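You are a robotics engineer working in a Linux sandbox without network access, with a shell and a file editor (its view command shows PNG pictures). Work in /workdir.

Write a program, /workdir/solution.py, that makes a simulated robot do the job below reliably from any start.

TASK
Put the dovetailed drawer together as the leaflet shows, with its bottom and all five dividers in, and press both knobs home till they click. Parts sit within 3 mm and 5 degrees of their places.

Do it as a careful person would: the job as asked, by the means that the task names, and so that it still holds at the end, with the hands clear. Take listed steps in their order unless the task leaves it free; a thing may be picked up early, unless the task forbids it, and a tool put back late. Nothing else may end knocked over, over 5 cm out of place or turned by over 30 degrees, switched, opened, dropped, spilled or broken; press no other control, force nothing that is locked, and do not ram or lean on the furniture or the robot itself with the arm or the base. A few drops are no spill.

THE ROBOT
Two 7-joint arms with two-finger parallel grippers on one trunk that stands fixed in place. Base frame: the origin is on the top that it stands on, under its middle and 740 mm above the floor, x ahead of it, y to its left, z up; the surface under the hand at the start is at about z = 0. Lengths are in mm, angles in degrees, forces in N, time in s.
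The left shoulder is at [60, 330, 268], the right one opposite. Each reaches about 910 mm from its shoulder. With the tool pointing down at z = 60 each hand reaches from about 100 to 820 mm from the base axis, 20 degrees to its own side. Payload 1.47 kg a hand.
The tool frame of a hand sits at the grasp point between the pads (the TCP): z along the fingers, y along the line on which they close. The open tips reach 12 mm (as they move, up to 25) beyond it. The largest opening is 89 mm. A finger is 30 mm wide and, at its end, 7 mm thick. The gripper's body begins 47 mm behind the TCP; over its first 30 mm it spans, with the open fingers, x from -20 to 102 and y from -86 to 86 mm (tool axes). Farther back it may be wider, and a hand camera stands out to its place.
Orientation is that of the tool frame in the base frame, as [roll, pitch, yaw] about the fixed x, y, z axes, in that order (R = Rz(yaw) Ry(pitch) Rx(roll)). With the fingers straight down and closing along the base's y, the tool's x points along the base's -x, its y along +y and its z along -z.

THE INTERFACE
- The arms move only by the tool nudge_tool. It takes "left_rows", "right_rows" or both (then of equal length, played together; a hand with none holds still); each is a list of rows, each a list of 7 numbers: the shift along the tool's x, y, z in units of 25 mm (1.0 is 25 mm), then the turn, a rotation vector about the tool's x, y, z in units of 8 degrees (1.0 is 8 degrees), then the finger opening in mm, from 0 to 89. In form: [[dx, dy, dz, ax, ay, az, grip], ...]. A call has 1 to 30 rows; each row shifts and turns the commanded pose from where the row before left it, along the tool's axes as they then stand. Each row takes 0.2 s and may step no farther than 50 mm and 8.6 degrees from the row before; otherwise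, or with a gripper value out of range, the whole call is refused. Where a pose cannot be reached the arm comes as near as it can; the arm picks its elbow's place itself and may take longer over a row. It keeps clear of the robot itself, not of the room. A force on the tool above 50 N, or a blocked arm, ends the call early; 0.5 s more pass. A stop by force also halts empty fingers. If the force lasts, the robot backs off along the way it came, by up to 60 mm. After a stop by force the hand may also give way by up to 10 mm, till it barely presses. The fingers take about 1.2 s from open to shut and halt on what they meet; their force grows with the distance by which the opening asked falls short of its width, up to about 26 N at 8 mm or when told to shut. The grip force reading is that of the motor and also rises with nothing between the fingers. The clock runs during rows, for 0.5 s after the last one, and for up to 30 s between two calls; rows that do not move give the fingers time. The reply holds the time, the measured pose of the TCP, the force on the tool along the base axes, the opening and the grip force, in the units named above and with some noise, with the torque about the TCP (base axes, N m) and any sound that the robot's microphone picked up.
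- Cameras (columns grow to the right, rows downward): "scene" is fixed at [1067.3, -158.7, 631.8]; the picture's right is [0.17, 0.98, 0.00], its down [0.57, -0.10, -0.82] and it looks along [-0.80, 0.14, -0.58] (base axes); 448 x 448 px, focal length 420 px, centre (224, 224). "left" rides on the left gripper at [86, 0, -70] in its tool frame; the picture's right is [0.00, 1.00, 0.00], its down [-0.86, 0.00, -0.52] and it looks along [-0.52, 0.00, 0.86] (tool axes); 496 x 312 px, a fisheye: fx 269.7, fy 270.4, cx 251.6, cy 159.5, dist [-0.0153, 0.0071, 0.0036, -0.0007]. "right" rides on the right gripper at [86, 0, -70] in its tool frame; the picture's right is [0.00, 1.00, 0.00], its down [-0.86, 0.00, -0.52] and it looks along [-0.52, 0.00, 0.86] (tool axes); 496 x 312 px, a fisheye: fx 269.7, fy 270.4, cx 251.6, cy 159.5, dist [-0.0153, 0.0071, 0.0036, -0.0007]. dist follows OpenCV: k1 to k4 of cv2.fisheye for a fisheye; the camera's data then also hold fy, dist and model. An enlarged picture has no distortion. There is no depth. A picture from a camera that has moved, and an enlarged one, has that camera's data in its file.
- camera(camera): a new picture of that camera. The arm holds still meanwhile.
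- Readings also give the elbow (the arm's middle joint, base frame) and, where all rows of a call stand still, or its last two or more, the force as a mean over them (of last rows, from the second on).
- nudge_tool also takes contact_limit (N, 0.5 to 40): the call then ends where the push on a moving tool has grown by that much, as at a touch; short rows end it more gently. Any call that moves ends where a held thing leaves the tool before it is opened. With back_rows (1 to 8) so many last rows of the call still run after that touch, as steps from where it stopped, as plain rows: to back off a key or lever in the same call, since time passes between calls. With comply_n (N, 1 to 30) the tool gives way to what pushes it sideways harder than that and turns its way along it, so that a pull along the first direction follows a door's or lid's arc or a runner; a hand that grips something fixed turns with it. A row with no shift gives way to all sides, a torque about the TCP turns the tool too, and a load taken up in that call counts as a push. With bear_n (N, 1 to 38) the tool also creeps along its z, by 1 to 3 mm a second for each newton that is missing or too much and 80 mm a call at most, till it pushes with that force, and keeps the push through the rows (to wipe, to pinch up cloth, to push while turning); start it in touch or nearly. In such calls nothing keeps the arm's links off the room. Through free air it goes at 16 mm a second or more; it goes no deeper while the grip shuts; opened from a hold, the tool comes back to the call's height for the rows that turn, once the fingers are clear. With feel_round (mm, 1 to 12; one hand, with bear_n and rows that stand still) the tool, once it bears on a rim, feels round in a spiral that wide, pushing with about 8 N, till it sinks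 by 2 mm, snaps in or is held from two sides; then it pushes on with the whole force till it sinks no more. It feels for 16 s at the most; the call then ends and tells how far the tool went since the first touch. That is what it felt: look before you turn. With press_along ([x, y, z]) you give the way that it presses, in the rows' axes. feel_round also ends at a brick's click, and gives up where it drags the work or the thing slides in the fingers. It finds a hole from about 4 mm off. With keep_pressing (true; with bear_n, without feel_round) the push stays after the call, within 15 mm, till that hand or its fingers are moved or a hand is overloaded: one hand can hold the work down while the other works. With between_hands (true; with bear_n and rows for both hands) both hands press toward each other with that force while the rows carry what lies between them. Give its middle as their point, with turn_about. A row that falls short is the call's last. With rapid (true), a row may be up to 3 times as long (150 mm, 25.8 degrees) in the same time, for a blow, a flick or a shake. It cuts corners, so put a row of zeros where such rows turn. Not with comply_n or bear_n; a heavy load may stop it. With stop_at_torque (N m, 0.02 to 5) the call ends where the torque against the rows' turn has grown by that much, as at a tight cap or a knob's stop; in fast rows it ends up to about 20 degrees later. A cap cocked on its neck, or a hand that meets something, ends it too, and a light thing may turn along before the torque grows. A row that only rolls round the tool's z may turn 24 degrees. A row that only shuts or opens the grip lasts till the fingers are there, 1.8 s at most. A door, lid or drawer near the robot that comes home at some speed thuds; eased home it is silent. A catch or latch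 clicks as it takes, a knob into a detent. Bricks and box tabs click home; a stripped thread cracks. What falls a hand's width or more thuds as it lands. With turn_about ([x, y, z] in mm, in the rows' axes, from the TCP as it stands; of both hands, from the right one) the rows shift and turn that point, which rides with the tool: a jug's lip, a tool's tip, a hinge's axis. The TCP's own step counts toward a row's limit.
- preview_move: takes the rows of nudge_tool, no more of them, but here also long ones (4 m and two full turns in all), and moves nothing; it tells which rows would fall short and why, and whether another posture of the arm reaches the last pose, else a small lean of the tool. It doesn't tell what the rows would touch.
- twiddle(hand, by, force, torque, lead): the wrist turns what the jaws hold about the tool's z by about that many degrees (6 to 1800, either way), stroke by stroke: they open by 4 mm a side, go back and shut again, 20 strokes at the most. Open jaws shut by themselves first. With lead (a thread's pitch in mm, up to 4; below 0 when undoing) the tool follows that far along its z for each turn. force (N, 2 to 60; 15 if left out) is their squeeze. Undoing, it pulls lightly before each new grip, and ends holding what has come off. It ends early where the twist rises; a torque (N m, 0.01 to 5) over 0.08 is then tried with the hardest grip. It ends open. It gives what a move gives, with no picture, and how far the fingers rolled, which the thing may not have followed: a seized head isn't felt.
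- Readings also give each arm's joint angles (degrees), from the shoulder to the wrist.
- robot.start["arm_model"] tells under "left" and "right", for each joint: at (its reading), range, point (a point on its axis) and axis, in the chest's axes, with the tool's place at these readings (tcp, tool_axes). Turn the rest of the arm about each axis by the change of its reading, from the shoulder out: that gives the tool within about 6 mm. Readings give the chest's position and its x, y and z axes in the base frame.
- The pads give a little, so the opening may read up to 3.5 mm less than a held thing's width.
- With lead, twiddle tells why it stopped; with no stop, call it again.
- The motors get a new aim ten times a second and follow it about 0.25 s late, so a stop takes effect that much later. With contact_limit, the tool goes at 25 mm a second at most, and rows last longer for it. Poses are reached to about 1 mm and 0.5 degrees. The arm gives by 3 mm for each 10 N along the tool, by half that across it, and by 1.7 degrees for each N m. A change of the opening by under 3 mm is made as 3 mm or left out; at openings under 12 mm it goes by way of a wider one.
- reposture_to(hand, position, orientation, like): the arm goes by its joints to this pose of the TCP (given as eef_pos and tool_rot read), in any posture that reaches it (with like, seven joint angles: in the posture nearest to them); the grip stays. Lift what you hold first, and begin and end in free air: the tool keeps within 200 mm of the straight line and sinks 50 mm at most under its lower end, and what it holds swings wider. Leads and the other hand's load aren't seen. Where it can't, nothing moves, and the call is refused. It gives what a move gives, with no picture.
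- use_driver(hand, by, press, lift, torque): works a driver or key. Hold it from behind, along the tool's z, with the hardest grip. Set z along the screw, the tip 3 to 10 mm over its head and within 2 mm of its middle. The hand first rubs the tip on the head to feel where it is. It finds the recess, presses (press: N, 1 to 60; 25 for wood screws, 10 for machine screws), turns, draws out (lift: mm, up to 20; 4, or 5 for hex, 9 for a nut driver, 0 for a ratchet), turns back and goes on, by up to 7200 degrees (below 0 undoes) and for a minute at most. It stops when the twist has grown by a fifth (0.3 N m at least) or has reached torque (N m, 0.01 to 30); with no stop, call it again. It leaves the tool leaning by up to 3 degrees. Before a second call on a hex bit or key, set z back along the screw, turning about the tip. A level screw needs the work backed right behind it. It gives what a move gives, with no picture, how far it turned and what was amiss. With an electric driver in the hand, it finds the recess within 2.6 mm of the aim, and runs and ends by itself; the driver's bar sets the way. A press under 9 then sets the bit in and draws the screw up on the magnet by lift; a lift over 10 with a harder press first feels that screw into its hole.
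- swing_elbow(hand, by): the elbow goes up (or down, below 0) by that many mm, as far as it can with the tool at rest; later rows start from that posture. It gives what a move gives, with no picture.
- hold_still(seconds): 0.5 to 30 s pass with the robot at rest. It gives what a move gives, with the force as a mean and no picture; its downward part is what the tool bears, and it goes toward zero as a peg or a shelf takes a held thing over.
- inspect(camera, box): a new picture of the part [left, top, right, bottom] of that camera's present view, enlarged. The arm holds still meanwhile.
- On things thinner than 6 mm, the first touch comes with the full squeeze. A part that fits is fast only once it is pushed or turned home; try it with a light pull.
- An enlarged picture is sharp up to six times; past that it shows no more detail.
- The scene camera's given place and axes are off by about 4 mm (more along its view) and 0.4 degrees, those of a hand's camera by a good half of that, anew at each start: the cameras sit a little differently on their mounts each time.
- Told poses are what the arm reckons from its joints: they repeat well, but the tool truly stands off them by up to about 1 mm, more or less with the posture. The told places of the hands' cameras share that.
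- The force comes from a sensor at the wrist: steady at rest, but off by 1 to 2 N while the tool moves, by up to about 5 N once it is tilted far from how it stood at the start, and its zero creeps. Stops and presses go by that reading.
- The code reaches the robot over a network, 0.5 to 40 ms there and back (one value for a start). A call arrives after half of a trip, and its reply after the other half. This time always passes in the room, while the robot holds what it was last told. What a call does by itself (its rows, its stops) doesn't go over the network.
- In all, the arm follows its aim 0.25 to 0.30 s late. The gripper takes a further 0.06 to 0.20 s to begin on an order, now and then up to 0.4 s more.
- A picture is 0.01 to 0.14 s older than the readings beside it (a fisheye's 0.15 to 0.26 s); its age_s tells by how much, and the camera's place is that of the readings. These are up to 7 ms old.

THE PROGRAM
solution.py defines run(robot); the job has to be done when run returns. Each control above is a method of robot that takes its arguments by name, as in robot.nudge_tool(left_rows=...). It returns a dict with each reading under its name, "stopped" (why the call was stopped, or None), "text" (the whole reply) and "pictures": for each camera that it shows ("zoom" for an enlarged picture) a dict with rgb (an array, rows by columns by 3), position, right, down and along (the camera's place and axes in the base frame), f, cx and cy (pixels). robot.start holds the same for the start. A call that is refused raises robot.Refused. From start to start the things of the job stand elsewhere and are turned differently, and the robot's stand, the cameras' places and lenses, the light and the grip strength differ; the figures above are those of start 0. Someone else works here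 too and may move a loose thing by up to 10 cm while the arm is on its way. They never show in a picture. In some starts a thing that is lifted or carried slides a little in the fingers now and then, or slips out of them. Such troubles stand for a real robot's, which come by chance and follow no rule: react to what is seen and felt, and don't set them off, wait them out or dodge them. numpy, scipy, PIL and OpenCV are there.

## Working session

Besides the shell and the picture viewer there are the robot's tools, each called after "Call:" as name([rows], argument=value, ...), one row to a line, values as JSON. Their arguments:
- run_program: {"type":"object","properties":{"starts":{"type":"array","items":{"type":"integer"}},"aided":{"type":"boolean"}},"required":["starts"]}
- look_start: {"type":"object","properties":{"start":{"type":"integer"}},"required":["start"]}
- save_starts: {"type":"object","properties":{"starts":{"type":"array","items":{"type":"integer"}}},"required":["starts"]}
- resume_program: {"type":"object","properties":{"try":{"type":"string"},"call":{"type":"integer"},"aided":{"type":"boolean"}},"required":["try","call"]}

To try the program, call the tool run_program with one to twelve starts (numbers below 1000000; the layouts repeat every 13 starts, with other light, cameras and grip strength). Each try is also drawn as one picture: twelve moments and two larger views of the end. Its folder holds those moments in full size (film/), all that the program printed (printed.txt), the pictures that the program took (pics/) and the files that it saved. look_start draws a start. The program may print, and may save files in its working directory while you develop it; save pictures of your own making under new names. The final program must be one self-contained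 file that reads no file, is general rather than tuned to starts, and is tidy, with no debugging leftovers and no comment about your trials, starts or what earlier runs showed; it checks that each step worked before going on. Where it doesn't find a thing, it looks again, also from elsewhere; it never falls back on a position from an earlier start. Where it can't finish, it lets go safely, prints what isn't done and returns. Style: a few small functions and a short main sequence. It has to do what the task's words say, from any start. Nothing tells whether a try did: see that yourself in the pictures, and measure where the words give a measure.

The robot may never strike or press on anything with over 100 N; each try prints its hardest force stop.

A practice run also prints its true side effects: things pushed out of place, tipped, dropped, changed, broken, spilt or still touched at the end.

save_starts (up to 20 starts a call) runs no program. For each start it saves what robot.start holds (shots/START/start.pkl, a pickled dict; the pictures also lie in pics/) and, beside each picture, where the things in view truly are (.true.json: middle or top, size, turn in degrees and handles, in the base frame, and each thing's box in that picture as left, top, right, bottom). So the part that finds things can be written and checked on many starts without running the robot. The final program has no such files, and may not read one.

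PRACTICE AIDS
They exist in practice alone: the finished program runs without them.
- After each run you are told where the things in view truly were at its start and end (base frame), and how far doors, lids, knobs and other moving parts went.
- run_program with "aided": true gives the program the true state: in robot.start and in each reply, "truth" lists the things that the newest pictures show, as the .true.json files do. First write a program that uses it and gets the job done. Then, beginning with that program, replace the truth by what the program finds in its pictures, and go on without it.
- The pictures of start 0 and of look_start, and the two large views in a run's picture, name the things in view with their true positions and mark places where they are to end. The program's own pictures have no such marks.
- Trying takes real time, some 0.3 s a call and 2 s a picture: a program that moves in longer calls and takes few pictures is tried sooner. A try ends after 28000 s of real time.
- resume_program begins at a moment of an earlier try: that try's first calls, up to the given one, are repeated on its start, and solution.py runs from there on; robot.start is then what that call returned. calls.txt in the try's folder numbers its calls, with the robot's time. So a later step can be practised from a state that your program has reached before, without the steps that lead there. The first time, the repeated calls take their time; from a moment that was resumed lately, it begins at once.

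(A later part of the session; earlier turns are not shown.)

Call:
run_program(starts=[119,120,121,122,123,124,125,126,127,128,130,131], aided=true)

```text
start 119: the program ran to its end; ended at 2068 s after 1072 calls; force stops 0; side effects: none; picture: runs/041_start119/film.png
truly, at the start (base frame, mm): oak drawer front middle [200.0, -56.0, 31.0], turned -70.0 degrees; left drawer side middle [297.0, -239.0, 31.0], turned -102.0 degrees; right drawer side middle [342.0, -307.0, 31.0], turned -89.0 degrees; drawer back middle [287.0, -359.0, 25.0], turned 5.0 degrees; plywood drawer bottom middle [394.0, 169.0, 84.0], turned -123.0 degrees; long divider middle [336.0, 206.0, 32.0], turned -123.0 degrees; long divider middle [366.0, 187.0, 32.0], turned -123.0 degrees; short divider middle [245.0, 265.0, 32.0], turned -123.0 degrees; short divider middle [275.0, 245.0, 32.0], turned -123.0 degrees; short divider middle [306.0, 226.0, 32.0], turned -123.0 degrees; walnut knob middle [104.0, -68.0, 10.0], turned -131.0 degrees; walnut knob middle [313.0, -175.0, 10.0], turned -42.0 degrees; dovetailed drawer leaflet middle [571.0, -179.0, 133.0], turned -90.0 degrees; divider rack middle [321.0, 216.0, 13.0], turned -123.0 degrees; knob block middle [185.0, -270.0, 8.0], turned -90.0 degrees; cup hinge middle [395.0, 397.0, 38.0], turned -99.0 degrees
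truly, at the end (base frame, mm): oak drawer front middle [321.0, -29.0, 31.0], turned 180.0 degrees; left drawer side middle [419.0, -106.0, 31.0], turned 180.0 degrees; right drawer side middle [223.0, -106.0, 31.0], turned 180.0 degrees; drawer back middle [287.0, -385.0, 6.0], turned 1.0 degrees; plywood drawer bottom middle [435.0, 108.0, 18.0], turned -131.0 degrees; long divider middle [336.0, 206.0, 32.0], turned -123.0 degrees; long divider middle [367.0, 191.0, 32.0], turned -123.0 degrees; short divider middle [245.0, 265.0, 32.0], turned -123.0 degrees; short divider middle [275.0, 246.0, 32.0], turned -123.0 degrees; short divider middle [305.0, 226.0, 32.0], turned -123.0 degrees; walnut knob middle [104.0, -68.0, 10.0], turned -131.0 degrees; divider rack middle [320.0, 216.0, 13.0], turned -123.0 degrees; cup hinge middle [395.0, 397.0, 38.0], turned -99.0 degrees; cup hinge middle [315.0, 397.0, 38.0], turned -78.0 degrees; hinge cover middle [232.0, 397.0, 5.0], turned -84.0 degrees; dovetailed drawer leaflet middle [571.0, -179.0, 133.0], turned -90.0 degrees
truly, parts that move: way bar (green end pushed in: it drives in; red: o slides from -5 (shut) to 5 (open) mm: 5 at the start, 5 to 5 on the way, 5 at the end; electric cross screwdriver shaft turns from 0 (shut) to 360 (open) degrees: -0 at the start, -0 to -0 on the way, -0 at the end
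Setback: the left side has slipped out of the left hand. @200
STOCK 341 []
Setback: the left side has slipped out of the left hand. @360
STOCK 608 ['back']
DROP bottom 828 [456.5  40.  278.2]
Setback: the bottom has slipped out of the right hand. @831
STOCK 1072 []
Setback: no arm can bring the bottom to its place. @1072
ENDED 1072 SystemError('too many setbacks')
calls 1072 t 2068.2

start 120: the program ran to its end; ended at 1574 s after 970 calls; force stops 0; side effects: none; picture: runs/041_start120/film.png
truly, at the start (base frame, mm): oak drawer front middle [205.0, -61.0, 31.0], turned -73.0 degrees; left drawer side middle [332.0, -222.0, 31.0], turned -93.0 degrees; right drawer side middle [331.0, -275.0, 31.0], turned -85.0 degrees; drawer back middle [247.0, -353.0, 25.0], turned -1.0 degrees; plywood drawer bottom middle [339.0, 183.0, 84.0], turned -122.0 degrees; long divider middle [281.0, 220.0, 32.0], turned -122.0 degrees; long divider middle [311.0, 201.0, 32.0], turned -122.0 degrees; short divider middle [190.0, 278.0, 32.0], turned -122.0 degrees; short divider middle [220.0, 259.0, 32.0], turned -122.0 degrees; short divider middle [250.0, 239.0, 32.0], turned -122.0 degrees; walnut knob middle [464.0, -389.0, 10.0], turned 160.0 degrees; walnut knob middle [89.0, -166.0, 10.0], turned -68.0 degrees; dovetailed drawer leaflet middle [548.0, -75.0, 133.0], turned -98.0 degrees; knob block middle [185.0, -270.0, 8.0], turned -90.0 degrees; divider rack middle [266.0, 230.0, 13.0], turned -122.0 degrees; cup hinge middle [395.0, 397.0, 38.0], turned -99.0 degrees
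truly, at the end (base frame, mm): oak drawer front middle [298.0, 39.0, 31.0], turned 180.0 degrees; left drawer side middle [396.0, -39.0, 31.0], turned -180.0 degrees; right drawer side middle [200.0, -39.0, 31.0], turned -180.0 degrees; drawer back middle [299.0, -95.0, 37.0], turned 180.0 degrees; plywood drawer bottom middle [299.0, -43.0, 10.0], turned -180.0 degrees; long divider middle [281.0, 220.0, 32.0], turned -122.0 degrees; long divider middle [361.0, 138.0, 3.0], turned -123.0 degrees; short divider middle [190.0, 278.0, 32.0], turned -122.0 degrees; short divider middle [220.0, 259.0, 32.0], turned -122.0 degrees; short divider middle [250.0, 239.0, 32.0], turned -122.0 degrees; walnut knob middle [464.0, -389.0, 10.0], turned 160.0 degrees; walnut knob middle [89.0, -166.0, 10.0], turned -68.0 degrees; divider rack middle [266.0, 230.0, 13.0], turned -122.0 degrees; cup hinge middle [315.0, 397.0, 38.0], turned -78.0 degrees; cup hinge middle [395.0, 397.0, 38.0], turned -99.0 degrees; hinge cover middle [232.0, 397.0, 5.0], turned -84.0 degrees
Setback: the bottom does not go in. @489
Setback: the back has slipped out of the right hand. @646
STOCK 748 []
DROP long divider 838 [317.8 155.1 173. ]
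Setback: the long divider has slipped out of the right hand. @841
STOCK 970 []
Setback: no arm can bring the long divider to its place. @970
ENDED 970 SystemError('too many setbacks')
calls 970 t 1574.0

start 121: the program ran to its end; ended at 603 s after 371 calls; force stops 1, the hardest at 50 N; side effects: none; picture: runs/041_start121/film.png
truly, at the start (base frame, mm): oak drawer front middle [147.0, -53.0, 31.0], turned -102.0 degrees; left drawer side middle [320.0, -261.0, 31.0], turned -92.0 degrees; right drawer side middle [278.0, -196.0, 31.0], turned -89.0 degrees; drawer back middle [348.0, -336.0, 25.0], turned -6.0 degrees; plywood drawer bottom middle [472.0, 229.0, 84.0], turned -71.0 degrees; long divider middle [407.0, 207.0, 32.0], turned -71.0 degrees; long divider middle [441.0, 218.0, 32.0], turned -71.0 degrees; short divider middle [305.0, 172.0, 32.0], turned -71.0 degrees; short divider middle [339.0, 183.0, 32.0], turned -71.0 degrees; short divider middle [373.0, 195.0, 32.0], turned -71.0 degrees; walnut knob middle [420.0, -91.0, 10.0], turned 104.0 degrees; walnut knob middle [220.0, -136.0, 10.0], turned -44.0 degrees; dovetailed drawer leaflet middle [568.0, -114.0, 133.0], turned -92.0 degrees; divider rack middle [390.0, 201.0, 13.0], turned -71.0 degrees; cup hinge middle [395.0, 397.0, 38.0], turned -99.0 degrees; cup hinge middle [315.0, 397.0, 38.0], turned -78.0 degrees
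truly, at the end (base frame, mm): oak drawer front middle [321.0, -73.0, 31.0], turned -179.0 degrees; left drawer side middle [607.0, 263.0, 7.0], turned -133.0 degrees; right drawer side middle [278.0, -196.0, 31.0], turned -89.0 degrees; drawer back middle [348.0, -336.0, 25.0], turned -6.0 degrees; plywood drawer bottom middle [472.0, 229.0, 84.0], turned -71.0 degrees; long divider middle [407.0, 207.0, 32.0], turned -71.0 degrees; long divider middle [441.0, 218.0, 32.0], turned -71.0 degrees; short divider middle [305.0, 172.0, 32.0], turned -71.0 degrees; short divider middle [339.0, 183.0, 32.0], turned -71.0 degrees; short divider middle [373.0, 195.0, 32.0], turned -71.0 degrees; walnut knob middle [219.0, 172.0, 10.0], turned 126.0 degrees; walnut knob middle [220.0, -136.0, 10.0], turned -44.0 degrees; cup hinge middle [395.0, 397.0, 38.0], turned -99.0 degrees; divider rack middle [390.0, 201.0, 13.0], turned -71.0 degrees; door hinges leaflet middle [578.0, 615.0, 133.0], turned -90.0 degrees; cup hinge middle [315.0, 397.0, 38.0], turned -78.0 degrees
Setback: the drawer is not where it was. @346
Setback: no arm can bring the left side to its place. @352
Setback: no arm can bring the left side to its place. @354
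Setback: the left side is not where it was. @370
ENDED 370 SystemError('too many setbacks')
calls 370 t 602.8

start 122: the program ran to its end; ended at 1837 s after 1106 calls; force stops 0; side effects: dr back is still touched; picture: runs/041_start122/film.png
truly, at the start (base frame, mm): oak drawer front middle [204.0, -128.0, 31.0], turned -80.0 degrees; left drawer side middle [350.0, -330.0, 31.0], turned -79.0 degrees; right drawer side middle [376.0, -221.0, 31.0], turned -111.0 degrees; drawer back middle [406.0, -378.0, 25.0], turned 2.0 degrees; plywood drawer bottom middle [385.0, 187.0, 84.0], turned -60.0 degrees; long divider middle [325.0, 152.0, 32.0], turned -60.0 degrees; long divider middle [356.0, 170.0, 32.0], turned -60.0 degrees; short divider middle [232.0, 97.0, 32.0], turned -60.0 degrees; short divider middle [263.0, 115.0, 32.0], turned -60.0 degrees; short divider middle [294.0, 134.0, 32.0], turned -60.0 degrees; walnut knob middle [462.0, -427.0, 10.0], turned -131.0 degrees; walnut knob middle [157.0, -290.0, 10.0], turned 137.0 degrees; divider rack middle [310.0, 143.0, 13.0], turned -60.0 degrees; dovetailed drawer leaflet middle [585.0, -60.0, 133.0], turned -91.0 degrees; knob block middle [235.0, -320.0, 8.0], turned -90.0 degrees; cup hinge middle [365.0, 347.0, 38.0], turned -78.0 degrees
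truly, at the end (base frame, mm): oak drawer front middle [337.0, -155.0, 31.0], turned 0.0 degrees; left drawer side middle [239.0, -77.0, 31.0], turned -1.0 degrees; right drawer side middle [436.0, -78.0, 31.0], turned -1.0 degrees; drawer back middle [339.0, -22.0, 37.0], turned 180.0 degrees; plywood drawer bottom middle [338.0, -73.0, 10.0], turned 0.0 degrees; long divider middle [343.0, -57.0, 40.0], turned 6.0 degrees; long divider middle [337.0, -106.0, 32.0], turned 0.0 degrees; short divider middle [232.0, 97.0, 32.0], turned -60.0 degrees; short divider middle [263.0, 115.0, 32.0], turned -60.0 degrees; short divider middle [294.0, 134.0, 32.0], turned -60.0 degrees; walnut knob middle [462.0, -427.0, 10.0], turned -131.0 degrees; walnut knob middle [157.0, -290.0, 10.0], turned 137.0 degrees; dovetailed drawer leaflet middle [585.0, -60.0, 133.0], turned -91.0 degrees; divider rack middle [310.0, 143.0, 13.0], turned -60.0 degrees; knob block middle [235.0, -320.0, 8.0], turned -90.0 degrees; cup hinge middle [445.0, 347.0, 38.0], turned -99.0 degrees
truly, parts that move: way bar (green end pushed in: it drives in; red: o slides from -5 (shut) to 5 (open) mm: 5 at the start, 5 to 5 on the way, 5 at the end; electric cross screwdriver shaft turns from 0 (shut) to 360 (open) degrees: -0 at the start, -0 to -0 on the way, -0 at the end
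DROP long divider 667 [339.6 -47.2 165.4]
Setback: the long divider has slipped out of the right hand. @670
STOCK 821 []
Setback: the fingers meet something on their way to the long divider. @833
STOCK 961 []
Setback: the fingers meet something on their way to the long divider. @972
STOCK 1095 []
Setback: the fingers meet something on their way to the long divider. @1106
ENDED 1106 SystemError('too many setbacks')
calls 1106 t 1836.8

start 123: the program ran to its end; ended at 2289 s after 1376 calls; force stops 0; side effects: none; picture: runs/041_start123/film.png
truly, at the start (base frame, mm): oak drawer front middle [230.0, -92.0, 31.0], turned -96.0 degrees; left drawer side middle [339.0, -268.0, 31.0], turned -119.0 degrees; right drawer side middle [327.0, -346.0, 31.0], turned -81.0 degrees; drawer back middle [364.0, -425.0, 25.0], turned -6.0 degrees; plywood drawer bottom middle [428.0, 205.0, 84.0], turned -67.0 degrees; long divider middle [365.0, 179.0, 32.0], turned -67.0 degrees; long divider middle [398.0, 193.0, 32.0], turned -67.0 degrees; short divider middle [265.0, 138.0, 32.0], turned -67.0 degrees; short divider middle [298.0, 151.0, 32.0], turned -67.0 degrees; short divider middle [331.0, 165.0, 32.0], turned -67.0 degrees; walnut knob middle [430.0, -52.0, 10.0], turned 93.0 degrees; walnut knob middle [100.0, -423.0, 10.0], turned -39.0 degrees; dovetailed drawer leaflet middle [596.0, -125.0, 133.0], turned -91.0 degrees; divider rack middle [348.0, 172.0, 13.0], turned -67.0 degrees; knob block middle [185.0, -320.0, 8.0], turned -90.0 degrees; cup hinge middle [395.0, 347.0, 38.0], turned -99.0 degrees
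truly, at the end (base frame, mm): oak drawer front middle [343.0, -23.0, 31.0], turned 179.0 degrees; left drawer side middle [441.0, -101.0, 31.0], turned 180.0 degrees; right drawer side middle [243.0, -98.0, 31.0], turned 179.0 degrees; drawer back middle [342.0, -155.0, 37.0], turned 179.0 degrees; plywood drawer bottom middle [342.0, -104.0, 10.0], turned 179.0 degrees; long divider middle [342.0, -110.0, 32.0], turned -1.0 degrees; long divider middle [342.0, -71.0, 32.0], turned -1.0 degrees; short divider middle [264.0, 137.0, 32.0], turned -67.0 degrees; short divider middle [298.0, 151.0, 32.0], turned -67.0 degrees; short divider middle [342.0, -91.0, 32.0], turned 89.0 degrees; walnut knob middle [540.0, 189.0, 10.0], turned -127.0 degrees; walnut knob middle [100.0, -423.0, 10.0], turned -39.0 degrees
truly, parts that move: way bar (green end pushed in: it drives in; red: o slides from -5 (shut) to 5 (open) mm: 5 at the start, 5 to 5 on the way, 5 at the end; electric cross screwdriver shaft turns from 0 (shut) to 360 (open) degrees: -0 at the start, -0 to -0 on the way, -0 at the end
Setback: the front has slipped out of the left hand. @188
STOCK 329 []
DROP short divider 933 [330.2 164.7 161.2]
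Setback: the short divider has slipped out of the right hand. @936
STOCK 1091 []
Setback: the short divider has slipped out of the right hand. @1108
STOCK 1261 []
The drawer is together, and both knobs are home.
calls 1376 t 2288.8

start 124: the program ran to its end; ended at 1755 s after 1045 calls; force stops 0; side effects: none; picture: runs/041_start124/film.png
truly, at the start (base frame, mm): oak drawer front middle [150.0, -67.0, 31.0], turned -82.0 degrees; left drawer side middle [297.0, -222.0, 31.0], turned -88.0 degrees; right drawer side middle [317.0, -267.0, 31.0], turned -94.0 degrees; drawer back middle [322.0, -318.0, 25.0], turned -7.0 degrees; plywood drawer bottom middle [340.0, 219.0, 84.0], turned -95.0 degrees; long divider middle [271.0, 225.0, 32.0], turned -95.0 degrees; long divider middle [307.0, 222.0, 32.0], turned -95.0 degrees; short divider middle [164.0, 235.0, 32.0], turned -95.0 degrees; short divider middle [200.0, 231.0, 32.0], turned -95.0 degrees; short divider middle [236.0, 228.0, 32.0], turned -95.0 degrees; walnut knob middle [37.0, -220.0, 10.0], turned -127.0 degrees; walnut knob middle [270.0, -172.0, 10.0], turned -58.0 degrees; dovetailed drawer leaflet middle [557.0, -163.0, 133.0], turned -91.0 degrees; divider rack middle [254.0, 227.0, 13.0], turned -95.0 degrees; knob block middle [185.0, -270.0, 8.0], turned -90.0 degrees; cup hinge middle [395.0, 397.0, 38.0], turned -99.0 degrees
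truly, at the end (base frame, mm): oak drawer front middle [340.0, 31.0, 31.0], turned 177.0 degrees; left drawer side middle [433.0, -51.0, 31.0], turned 176.0 degrees; right drawer side middle [236.0, -41.0, 31.0], turned 176.0 degrees; drawer back middle [331.0, -102.0, 37.0], turned -3.0 degrees; plywood drawer bottom middle [334.0, -51.0, 10.0], turned 176.0 degrees; long divider middle [272.0, 225.0, 32.0], turned -95.0 degrees; long divider middle [336.0, -17.0, 32.0], turned -3.0 degrees; short divider middle [164.0, 235.0, 32.0], turned -95.0 degrees; short divider middle [200.0, 231.0, 32.0], turned -95.0 degrees; short divider middle [236.0, 228.0, 32.0], turned -95.0 degrees; walnut knob middle [37.0, -220.0, 10.0], turned -127.0 degrees; walnut knob middle [270.0, -172.0, 10.0], turned -58.0 degrees
DROP long divider 542 [326.6 165.3 173.2]
Setback: the long divider has slipped out of the right hand. @545
STOCK 675 []
Setback: the fingers meet something on their way to the long divider. @691
STOCK 789 []
Setback: the fingers meet something on their way to the long divider. @806
STOCK 906 []
The drawer is together, and both knobs are home.
calls 1045 t 1755.1

start 125: the program ran to its end; ended at 1750 s after 1139 calls; force stops 0; side effects: none; picture: runs/041_start125/film.png
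truly, at the start (base frame, mm): oak drawer front middle [292.0, 240.0, 31.0], turned 38.0 degrees; left drawer side middle [239.0, 344.0, 31.0], turned 71.0 degrees; right drawer side middle [340.0, 490.0, 31.0], turned 35.0 degrees; drawer back middle [399.0, 526.0, 25.0], turned 143.0 degrees; plywood drawer bottom middle [12.0, 185.0, 84.0], turned 52.0 degrees; long divider middle [66.0, 142.0, 32.0], turned 52.0 degrees; long divider middle [38.0, 164.0, 32.0], turned 52.0 degrees; short divider middle [151.0, 75.0, 32.0], turned 52.0 degrees; short divider middle [123.0, 97.0, 32.0], turned 52.0 degrees; short divider middle [94.0, 120.0, 32.0], turned 52.0 degrees; walnut knob middle [175.0, 271.0, 10.0], turned -129.0 degrees; walnut knob middle [127.0, 424.0, 10.0], turned 33.0 degrees; knob block middle [414.0, 392.0, 8.0], turned 45.0 degrees
truly, at the end (base frame, mm): oak drawer front middle [368.0, 66.0, 31.0], turned -1.0 degrees; left drawer side middle [270.0, 144.0, 31.0], turned 1.0 degrees; right drawer side middle [466.0, 142.0, 31.0], turned 0.0 degrees; drawer back middle [368.0, 199.0, 37.0], turned -1.0 degrees; plywood drawer bottom middle [368.0, 147.0, 10.0], turned 180.0 degrees; long divider middle [368.0, 153.0, 32.0], turned 179.0 degrees; long divider middle [368.0, 114.0, 32.0], turned -1.0 degrees; short divider middle [152.0, 74.0, 32.0], turned 52.0 degrees; short divider middle [123.0, 97.0, 32.0], turned 52.0 degrees; short divider middle [368.0, 134.0, 32.0], turned -90.0 degrees; walnut knob middle [173.0, 273.0, 10.0], turned -177.0 degrees; walnut knob middle [127.0, 424.0, 10.0], turned 33.0 degrees; dovetailed drawer leaflet middle [46.0, 582.0, 133.0], turned 42.0 degrees
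DROP short divider 763 [314.5 133.4 176.4]
Setback: the short divider has slipped out of the right hand. @766
STOCK 879 []
Setback: the fingers have missed the short divider. @897
STOCK 997 []
The drawer is together, and both knobs are home.
calls 1134 t 1750.3

start 126: the program ran to its end; ended at 1452 s after 959 calls; force stops 0; side effects: none; picture: runs/041_start126/film.png
truly, at the start (base frame, mm): oak drawer front middle [179.0, -53.0, 31.0], turned -67.0 degrees; left drawer side middle [314.0, -213.0, 31.0], turned -78.0 degrees; right drawer side middle [368.0, -271.0, 31.0], turned -85.0 degrees; drawer back middle [330.0, -378.0, 25.0], turned 6.0 degrees; plywood drawer bottom middle [426.0, 214.0, 84.0], turned -80.0 degrees; long divider middle [358.0, 202.0, 32.0], turned -80.0 degrees; long divider middle [393.0, 208.0, 32.0], turned -80.0 degrees; short divider middle [252.0, 183.0, 32.0], turned -80.0 degrees; short divider middle [287.0, 189.0, 32.0], turned -80.0 degrees; short divider middle [322.0, 196.0, 32.0], turned -80.0 degrees; walnut knob middle [275.0, 30.0, 10.0], turned -97.0 degrees; walnut knob middle [365.0, 60.0, 10.0], turned -161.0 degrees; divider rack middle [340.0, 199.0, 13.0], turned -80.0 degrees; dovetailed drawer leaflet middle [581.0, -94.0, 133.0], turned -88.0 degrees; cup hinge middle [395.0, 397.0, 38.0], turned -99.0 degrees; knob block middle [185.0, -270.0, 8.0], turned -90.0 degrees
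truly, at the end (base frame, mm): oak drawer front middle [343.0, -75.0, 31.0], turned 0.0 degrees; left drawer side middle [244.0, 2.0, 31.0], turned 0.0 degrees; right drawer side middle [441.0, 1.0, 31.0], turned 0.0 degrees; drawer back middle [343.0, 57.0, 37.0], turned 0.0 degrees; plywood drawer bottom middle [343.0, 5.0, 10.0], turned 0.0 degrees; long divider middle [343.0, 12.0, 32.0], turned 180.0 degrees; long divider middle [343.0, -28.0, 32.0], turned 180.0 degrees; short divider middle [249.0, 183.0, 32.0], turned -80.0 degrees; short divider middle [285.0, 189.0, 32.0], turned -80.0 degrees; short divider middle [319.0, 195.0, 32.0], turned -80.0 degrees; walnut knob middle [501.0, -351.0, 10.0], turned 127.0 degrees; walnut knob middle [113.0, -116.0, 10.0], turned -5.0 degrees
DROP long divider 686 [354.6 201.6 162.8]
Setback: the long divider has slipped out of the left hand. @689
STOCK 823 []
The drawer is together, and both knobs are home.
calls 959 t 1451.8

start 127: the program ran to its end; ended at 1555 s after 1038 calls; force stops 0; side effects: none; picture: runs/041_start127/film.png
truly, at the start (base frame, mm): oak drawer front middle [236.0, -123.0, 31.0], turned -68.0 degrees; left drawer side middle [398.0, -252.0, 31.0], turned -73.0 degrees; right drawer side middle [396.0, -348.0, 31.0], turned -89.0 degrees; drawer back middle [407.0, -412.0, 25.0], turned -10.0 degrees; plywood drawer bottom middle [352.0, 201.0, 84.0], turned -64.0 degrees; long divider middle [291.0, 171.0, 32.0], turned -64.0 degrees; long divider middle [323.0, 187.0, 32.0], turned -64.0 degrees; short divider middle [194.0, 123.0, 32.0], turned -64.0 degrees; short divider middle [226.0, 139.0, 32.0], turned -64.0 degrees; short divider middle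 [258.0, 155.0, 32.0], turned -64.0 degrees; walnut knob middle [371.0, -163.0, 10.0], turned 0.0 degrees; walnut knob middle [452.0, -189.0, 10.0], turned -121.0 degrees; dovetailed drawer leaflet middle [626.0, -186.0, 133.0], turned -90.0 degrees; knob block middle [235.0, -320.0, 8.0], turned -90.0 degrees; divider rack middle [274.0, 163.0, 13.0], turned -64.0 degrees; cup hinge middle [365.0, 347.0, 38.0], turned -78.0 degrees
truly, at the end (base frame, mm): oak drawer front middle [380.0, 38.0, 31.0], turned -179.0 degrees; left drawer side middle [480.0, -38.0, 31.0], turned -179.0 degrees; right drawer side middle [283.0, -40.0, 31.0], turned -179.0 degrees; drawer back middle [382.0, -95.0, 37.0], turned 1.0 degrees; plywood drawer bottom middle [382.0, -43.0, 10.0], turned -179.0 degrees; long divider middle [381.0, -50.0, 32.0], turned -179.0 degrees; long divider middle [381.0, -10.0, 32.0], turned -180.0 degrees; short divider middle [192.0, 122.0, 32.0], turned -63.0 degrees; short divider middle [224.0, 138.0, 32.0], turned -63.0 degrees; short divider middle [381.0, -30.0, 32.0], turned -90.0 degrees; walnut knob middle [371.0, -163.0, 10.0], turned 0.0 degrees; walnut knob middle [452.0, -189.0, 10.0], turned -121.0 degrees
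truly, parts that move: way bar (green end pushed in: it drives in; red: o slides from -5 (shut) to 5 (open) mm: 5 at the start, 5 to 5 on the way, 5 at the end; electric cross screwdriver shaft turns from 0 (shut) to 360 (open) degrees: -0 at the start, -0 to -0 on the way, -0 at the end
DROP short divider 782 [257.7 154.7  81.5]
Setback: the short divider has slipped out of the right hand. @785
STOCK 923 []
The drawer is together, and both knobs are home.
calls 1038 t 1554.8

start 128: the program ran to its end; ended at 1562 s after 972 calls; force stops 0; side effects: none; picture: runs/041_start128/film.png
truly, at the start (base frame, mm): oak drawer front middle [208.0, -66.0, 31.0], turned -103.0 degrees; left drawer side middle [366.0, -177.0, 31.0], turned -84.0 degrees; right drawer side middle [349.0, -274.0, 31.0], turned -89.0 degrees; drawer back middle [278.0, -359.0, 25.0], turned 2.0 degrees; plywood drawer bottom middle [379.0, 160.0, 84.0], turned -99.0 degrees; long divider middle [311.0, 171.0, 32.0], turned -99.0 degrees; long divider middle [347.0, 165.0, 32.0], turned -99.0 degrees; short divider middle [204.0, 187.0, 32.0], turned -99.0 degrees; short divider middle [240.0, 182.0, 32.0], turned -99.0 degrees; short divider middle [275.0, 176.0, 32.0], turned -99.0 degrees; walnut knob middle [93.0, -186.0, 10.0], turned -166.0 degrees; walnut knob middle [120.0, -95.0, 10.0], turned -164.0 degrees; dovetailed drawer leaflet middle [555.0, -149.0, 133.0], turned -90.0 degrees; divider rack middle [293.0, 174.0, 13.0], turned -99.0 degrees; knob block middle [185.0, -270.0, 8.0], turned -90.0 degrees; cup hinge middle [395.0, 397.0, 38.0], turned -99.0 degrees
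truly, at the end (base frame, mm): oak drawer front middle [337.0, -117.0, 31.0], turned 1.0 degrees; left drawer side middle [237.0, -41.0, 31.0], turned 2.0 degrees; right drawer side middle [433.0, -39.0, 31.0], turned 1.0 degrees; drawer back middle [333.0, 16.0, 37.0], turned -179.0 degrees; plywood drawer bottom middle [335.0, -36.0, 10.0], turned 1.0 degrees; long divider middle [311.0, 171.0, 32.0], turned -99.0 degrees; long divider middle [336.0, -69.0, 32.0], turned 1.0 degrees; short divider middle [204.0, 187.0, 32.0], turned -99.0 degrees; short divider middle [239.0, 182.0, 32.0], turned -99.0 degrees; short divider middle [275.0, 176.0, 32.0], turned -99.0 degrees; walnut knob middle [93.0, -186.0, 10.0], turned -166.0 degrees; walnut knob middle [121.0, -98.0, 10.0], turned -115.0 degrees
truly, parts that move: way bar (green end pushed in: it drives in; red: o slides from -5 (shut) to 5 (open) mm: 5 at the start, 5 to 5 on the way, 5 at the end
Setback: the left side has slipped out of the left hand. @175
STOCK 300 []
DROP long divider 689 [359.9 -16.5 176.6]
Setback: the long divider has slipped out of the right hand. @692
STOCK 839 []
The drawer is together, and both knobs are home.
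calls 972 t 1562.3

start 130: the program ran to its end; ended at 1544 s after 1038 calls; force stops 0; side effects: none; picture: runs/041_start130/film.png
truly, at the start (base frame, mm): oak drawer front middle [326.0, -101.0, 31.0], turned 8.0 degrees; left drawer side middle [407.0, 84.0, 31.0], turned -6.0 degrees; right drawer side middle [541.0, 60.0, 31.0], turned -15.0 degrees; drawer back middle [611.0, 104.0, 25.0], turned 95.0 degrees; plywood drawer bottom middle [117.0, 170.0, 84.0], turned 23.0 degrees; long divider middle [144.0, 107.0, 32.0], turned 23.0 degrees; long divider middle [130.0, 140.0, 32.0], turned 23.0 degrees; short divider middle [187.0, 8.0, 32.0], turned 23.0 degrees; short divider middle [172.0, 41.0, 32.0], turned 23.0 degrees; short divider middle [158.0, 74.0, 32.0], turned 23.0 degrees; walnut knob middle [536.0, -174.0, 10.0], turned -55.0 degrees; walnut knob middle [261.0, -191.0, 10.0], turned -16.0 degrees; dovetailed drawer leaflet middle [399.0, 346.0, 133.0], turned -1.0 degrees; knob block middle [520.0, -65.0, 8.0], turned 0.0 degrees; divider rack middle [151.0, 91.0, 13.0], turned 23.0 degrees
truly, at the end (base frame, mm): oak drawer front middle [383.0, -168.0, 31.0], turned -165.0 degrees; left drawer side middle [499.0, -217.0, 31.0], turned -164.0 degrees; right drawer side middle [309.0, -268.0, 31.0], turned -165.0 degrees; drawer back middle [419.0, -296.0, 37.0], turned -165.0 degrees; plywood drawer bottom middle [404.0, -246.0, 10.0], turned -165.0 degrees; long divider middle [407.0, -252.0, 32.0], turned 15.0 degrees; long divider middle [397.0, -214.0, 32.0], turned 15.0 degrees; short divider middle [187.0, 7.0, 32.0], turned 23.0 degrees; short divider middle [173.0, 40.0, 32.0], turned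 23.0 degrees; short divider middle [403.0, -233.0, 32.0], turned 105.0 degrees; walnut knob middle [536.0, -174.0, 10.0], turned -55.0 degrees; walnut knob middle [351.0, 117.0, 10.0], turned 22.0 degrees; dovetailed drawer leaflet middle [399.0, 346.0, 133.0], turned -1.0 degrees
DROP short divider 773 [157.5  72.5 161.4]
Setback: the short divider has slipped out of the right hand. @776
STOCK 925 []
The drawer is together, and both knobs are home.
calls 1038 t 1543.5

start 131: the program ran to its end; ended at 1880 s after 914 calls; force stops 0; side effects: hg hinge tipped; hg hinge was pushed out of place; picture: runs/041_start131/film.png
truly, at the start (base frame, mm): oak drawer front middle [238.0, -87.0, 31.0], turned -92.0 degrees; left drawer side middle [412.0, -253.0, 31.0], turned -73.0 degrees; right drawer side middle [355.0, -348.0, 31.0], turned -97.0 degrees; drawer back middle [290.0, -400.0, 25.0], turned 5.0 degrees; plywood drawer bottom middle [396.0, 201.0, 84.0], turned -61.0 degrees; long divider middle [336.0, 168.0, 32.0], turned -61.0 degrees; long divider middle [368.0, 186.0, 32.0], turned -61.0 degrees; short divider middle [242.0, 116.0, 32.0], turned -61.0 degrees; short divider middle [273.0, 134.0, 32.0], turned -61.0 degrees; short divider middle [305.0, 151.0, 32.0], turned -61.0 degrees; walnut knob middle [109.0, -159.0, 10.0], turned -50.0 degrees; walnut knob middle [302.0, -193.0, 10.0], turned -59.0 degrees; dovetailed drawer leaflet middle [625.0, -190.0, 133.0], turned -95.0 degrees; knob block middle [235.0, -320.0, 8.0], turned -90.0 degrees; divider rack middle [320.0, 160.0, 13.0], turned -61.0 degrees
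truly, at the end (base frame, mm): oak drawer front middle [379.0, -132.0, 31.0], turned 0.0 degrees; left drawer side middle [280.0, -55.0, 31.0], turned 0.0 degrees; right drawer side middle [476.0, -55.0, 31.0], turned 0.0 degrees; drawer back middle [290.0, -400.0, 25.0], turned 5.0 degrees; plywood drawer bottom middle [333.0, 168.0, 55.0], turned -61.0 degrees; long divider middle [336.0, 168.0, 32.0], turned -61.0 degrees; long divider middle [368.0, 186.0, 32.0], turned -61.0 degrees; short divider middle [241.0, 116.0, 32.0], turned -61.0 degrees; short divider middle [272.0, 133.0, 32.0], turned -61.0 degrees; short divider middle [305.0, 151.0, 32.0], turned -61.0 degrees; walnut knob middle [109.0, -159.0, 10.0], turned -50.0 degrees; walnut knob middle [140.0, -69.0, 10.0], turned 53.0 degrees; hinge cover middle [282.0, 347.0, 5.0], turned -84.0 degrees; hinge cover middle [220.0, 347.0, 5.0], turned -95.0 degrees; cup hinge middle [365.0, 347.0, 38.0], turned -78.0 degrees; divider rack middle [320.0, 160.0, 13.0], turned -61.0 degrees
truly, parts that move: way bar (green end pushed in: it drives in; red: o slides from -5 (shut) to 5 (open) mm: 5 at the start, 5 to 5 on the way, 5 at the end; electric cross screwdriver shaft turns from 0 (shut) to 360 (open) degrees: -0 at the start, -0 to -0 on the way, -0 at the end
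Setback: the knob is not where it was. @160
STOCK 300 []
DROP bottom 534 [394.3 200.7 123. ]
Setback: the bottom has slipped out of the left hand. @537
STOCK 734 ['rack', 'long divider', 'long divider', 'short divider', 'short divider', 'short divider']
Setback: the fingers meet something on their way to the bottom. @751
STOCK 891 []
Setback: the fingers meet something on their way to the bottom. @911
ENDED 911 SystemError('too many setbacks')
calls 911 t 1879.8
```

```bash
cd /workdir; cat dev/fl.py; grep -n -E "^[0-9]+ [0-9]+s (>>|<<|Setback|ROUTE|REFUSED|GOFAIL)|force" runs/041_start121/log.txt | cut -c1-260 | head -70
```

```text
"""fl.py run from to [m]: the last fit of each call in short, with events (m: also moves)"""
import sys,re
run,a,b=sys.argv[1],int(sys.argv[2]),int(sys.argv[3]); out=[]; moves=len(sys.argv)>4
sq=lambda s:re.sub(r' +',' ',s).replace('[ ','[').replace(' ]',']').replace('-0. ','0 ').replace('0. ','0 ').replace('. ',' ').replace('.]',']')
for l in open(f'/workdir/runs/{run}/log.txt'):
    m=re.match(r'(\d+) \d+s (.*)',l)
    if not m or not a<=int(m[1])<=b: continue
    n,t=m[1],m[2]
    if t.startswith('FIT#'):
        if out and out[-1].startswith(n+' F'): out.pop()
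        out.append(f"{n} F{t.split()[0][4:]}/{t.split()[1]}v")
    elif re.match(r' {5,}[a-z]',t):
        k=re.match(r' +([a-z ]+) (\d\.\d\d)(?: err (\[.*\]) yaw (\S+) tilt (\S+))?',t)
        nm=''.join(w[0] for w in k[1].split()) if ' ' in k[1] else k[1][:3]
        out[-1]+=sq(f" {nm} {k[2][1:] if k[2][0]=='0' else '1'}"+(f"{k[3]}{k[4]}"+(f"/{k[5]}" if k[5] not in('0','90') else '') if k[3] and 'divider' not in k[1] else ''))
    elif re.match(r'(>>|LEFT|PROUD|FEEL|KNOB|Setb|REFUSED|LOCATE|ENDED)',t): out.append(n+' '+sq(t)[:150])
    elif moves and re.match(r' +(nudge|repos)',t):
        t=re.sub(r'the force on the tool changed by as much as was asked.*','TOUCH',t).replace(' limNone','').replace('stopped in row','@'); t=re.sub(r' M \[.*?\]','',t); t=t if sys.argv[4]=='q' else re.sub(r' q \[.*?\]','',t)
        out.append(n+sq(t)[:170])
print('\n'.join(out))
1:0 0s >> take_stock
4:6 5s ROUTE right 0 3 [  80.  -31.  -46.  117.  -22.   86. -140.] [  0. -33.   0. 100.   0. 110.   0.] 0.2s
8:9 10s ROUTE left 0 3 [  39.  -16.  -14.  114.   -4.   81. -154.] [ -42.  -48.   21.  137.   44.  101. -111.] 0.2s
11:13 16s ROUTE left 0 3 [ -38.  -47.   18.  137.   43.   99. -109.] [ 110.  -39.  -34.  124.   -8.  118. -155.] 0.3s
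15:18 24s ROUTE left 0 3 [ 108.  -38.  -32.  124.   -8.  118. -157.] [ -10.  -44.  -23.  131.   -5.  121. -158.] 0.4s
37:57 82s ROUTE right 0 3 [ 18. -46. -16. 140.  19.  80. -82.] [ 44. -42.   5. 145.   6.  46.  -5.] 0.2s
40:61 89s ROUTE right 0 3 [ 43. -42.   6. 145.   7.  46.  -5.] [ 110.  -39.  -34.  124.   -8.  118. -156.] 0.1s
45:67 97s ROUTE right 0 6 [ 109.  -38.  -33.  124.   -8.  118. -157.] [-87. -47.  27. 131.   6. 121. 154.] 0.1s
57:80 131s ROUTE right 0 3 [ -0. -33.   0. 100.   0. 110.  -0.] [ 77.  11.  -7. 124. -58.  34.  99.] 0.1s
61:86 137s ROUTE right 0 3 [ 72.  11.  -1. 124. -59.  34. 100.] [  0. -33.   0. 100.   0. 110.   0.] 0.1s
92:130 267s ROUTE right 0 3 [ -0. -33.   0. 100.   0. 110.   0.] [ 70.  22.  -5. 111. -54.  25.  83.] 0.7s
96:135 273s << take_stock 
97:135 273s >> stand_front front
98:135 273s >> choose_site
99:135 273s << choose_site 
100:135 273s >> relay knob
101:135 273s >> pick right knob
103:136 304s ROUTE right 0 3 [ 69.  22.  -4. 111. -55.  25.  83.] [ 48.  12.   0. 116. -22.  69. -44.] 0.3s
126:156 326s << pick right knob 
127:156 326s >> put_down right
132:161 338s    nudge r n19 lim3 pos [220.1 160.5  30.5] rot [-179.9   24.9   90.1] F [-0.9 -0.6 -0.3] M [0.02, -0.08, 0.06] o 24.8 q [ 75  42  -1  88  -6  74 -12] stopped in row 14 (right hand): the force on the tool changed by as much as was asked; the comma
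139:166 342s << put_down right 
140:166 342s << relay knob 
141:166 342s >> pick left front
163:186 366s << pick left front 
164:186 366s >> put_down left
172:192 375s    nudge l n19 lim3 pos [320.3 -73.6  57.4] rot [ 179.8   -0.1 -179.9] F [ 0.1  0.2 -1.2] M [-0.02, 0.02, -0.01] o 17.9 q [  56   17    1  126   -1   37 -122] stopped in row 13 (left hand): the force on the tool changed by as much as was asked; th
179:198 379s << put_down left 
180:198 379s << stand_front front 
181:198 379s >> drop_in left side
182:198 379s >> pick left left side
200:215 396s << pick left left side 
226:244 421s    nudge l n30 lim5 pos [223.6   3.2 126.4] rot [179.5  -0.1 -90.2] F [ 0.  -0.1 -0.3] M [0.01, 0.0, -0.01] o 14.1 q [ 58 -11   5 147   2  44 -29] stopped in row 7 (left hand): the force on the tool changed by as much as was asked; the commanded p
263:285 462s    nudge l n30 lim5 pos [223.5   1.7 126.6] rot [179.6   1.9 -89.9] F [ 0.2  0.2 -0.2] M [-0.04, 0.03, -0.01] o 14.1 q [ 57 -10   6 145   1  46 -27] stopped in row 8 (left hand): the force on the tool changed by as much as was asked; the commanded
281:300 495s    nudge l n25 lim5 pos [222.1   3.4  89.1] rot [179.4   1.7 -89.8] F [0.  0.3 1.5] M [-0.01, -0.02, -0.01] o 14.1 q [ 56  -5   7 148   1  39 -27] stopped in row 4 (left hand): the force on the tool changed by as much as was asked; the commanded p
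326:337 552s    nudge l n30 lim5 pos [223.3  -9.8  92.7] rot [-179.8   27.3  -89.4] F [1.3 0.8 2.1] M [-0.26, -0.03, 0.08] o 14.1 q [ 58  14  12 122 -12  70 -12] stopped in row 30 (left hand): the force on the tool changed by as much as was asked; the commande
340:346 568s Setback: the drawer is not where it was. @346
341:346 568s >> stand_clear
344:348 572s REFUSED reposture_to it found no way there; nothing moved [ 45. -20.   0.  35.   0.  35.   0.] [ 72.1  11.6  -0.1  98.2  -8.1  96.7 -16.6] left [-20.4 -33.1  -0.2 100.2   0.3 109.9  -0.5]
345:348 572s ROUTE left 1 3 [ 72.  12.  -0.  98.  -8.  97. -17.] [ 45. -20.   0.  35.   0.  35.   0.] 0.5s
350:352 577s << stand_clear 
351:352 577s >> drop_in left side
352:352 577s Setback: no arm can bring the left side to its place. @352
353:352 577s >> stand_clear
356:354 580s << stand_clear 
357:354 580s >> drop_in left side
358:354 580s Setback: no arm can bring the left side to its place. @354
359:354 580s >> stand_clear
362:356 584s << stand_clear 
363:356 584s >> set_aside left
364:356 584s >> put_down left
375:363 597s    nudge l n6 limNone pos [579.1 319.  123.3] rot [179.6  -1.1 -29. ] F [-0.5  0.   0.8] M [-0.03, -0.11, -0.02] o 14.1 q [  2  16  -1 115   1  48 -29] stopped in row 6 (left hand): the force on the tool passed its limit at 50 N (the readings are 
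376:364 598s    nudge l n30 lim3 pos [579.6 319.4 123. ] rot [179.8  -1.2 -29.1] F [ 0.7 -0.4  0.8] M [-0.01, -0.07, -0.01] o 14.1 q [  2  16  -1 115   1  48 -29] stopped in row 4 (left hand): the force on the tool changed by as much as was asked; the commande
387:370 603s Setback: the left side is not where it was. @370
```

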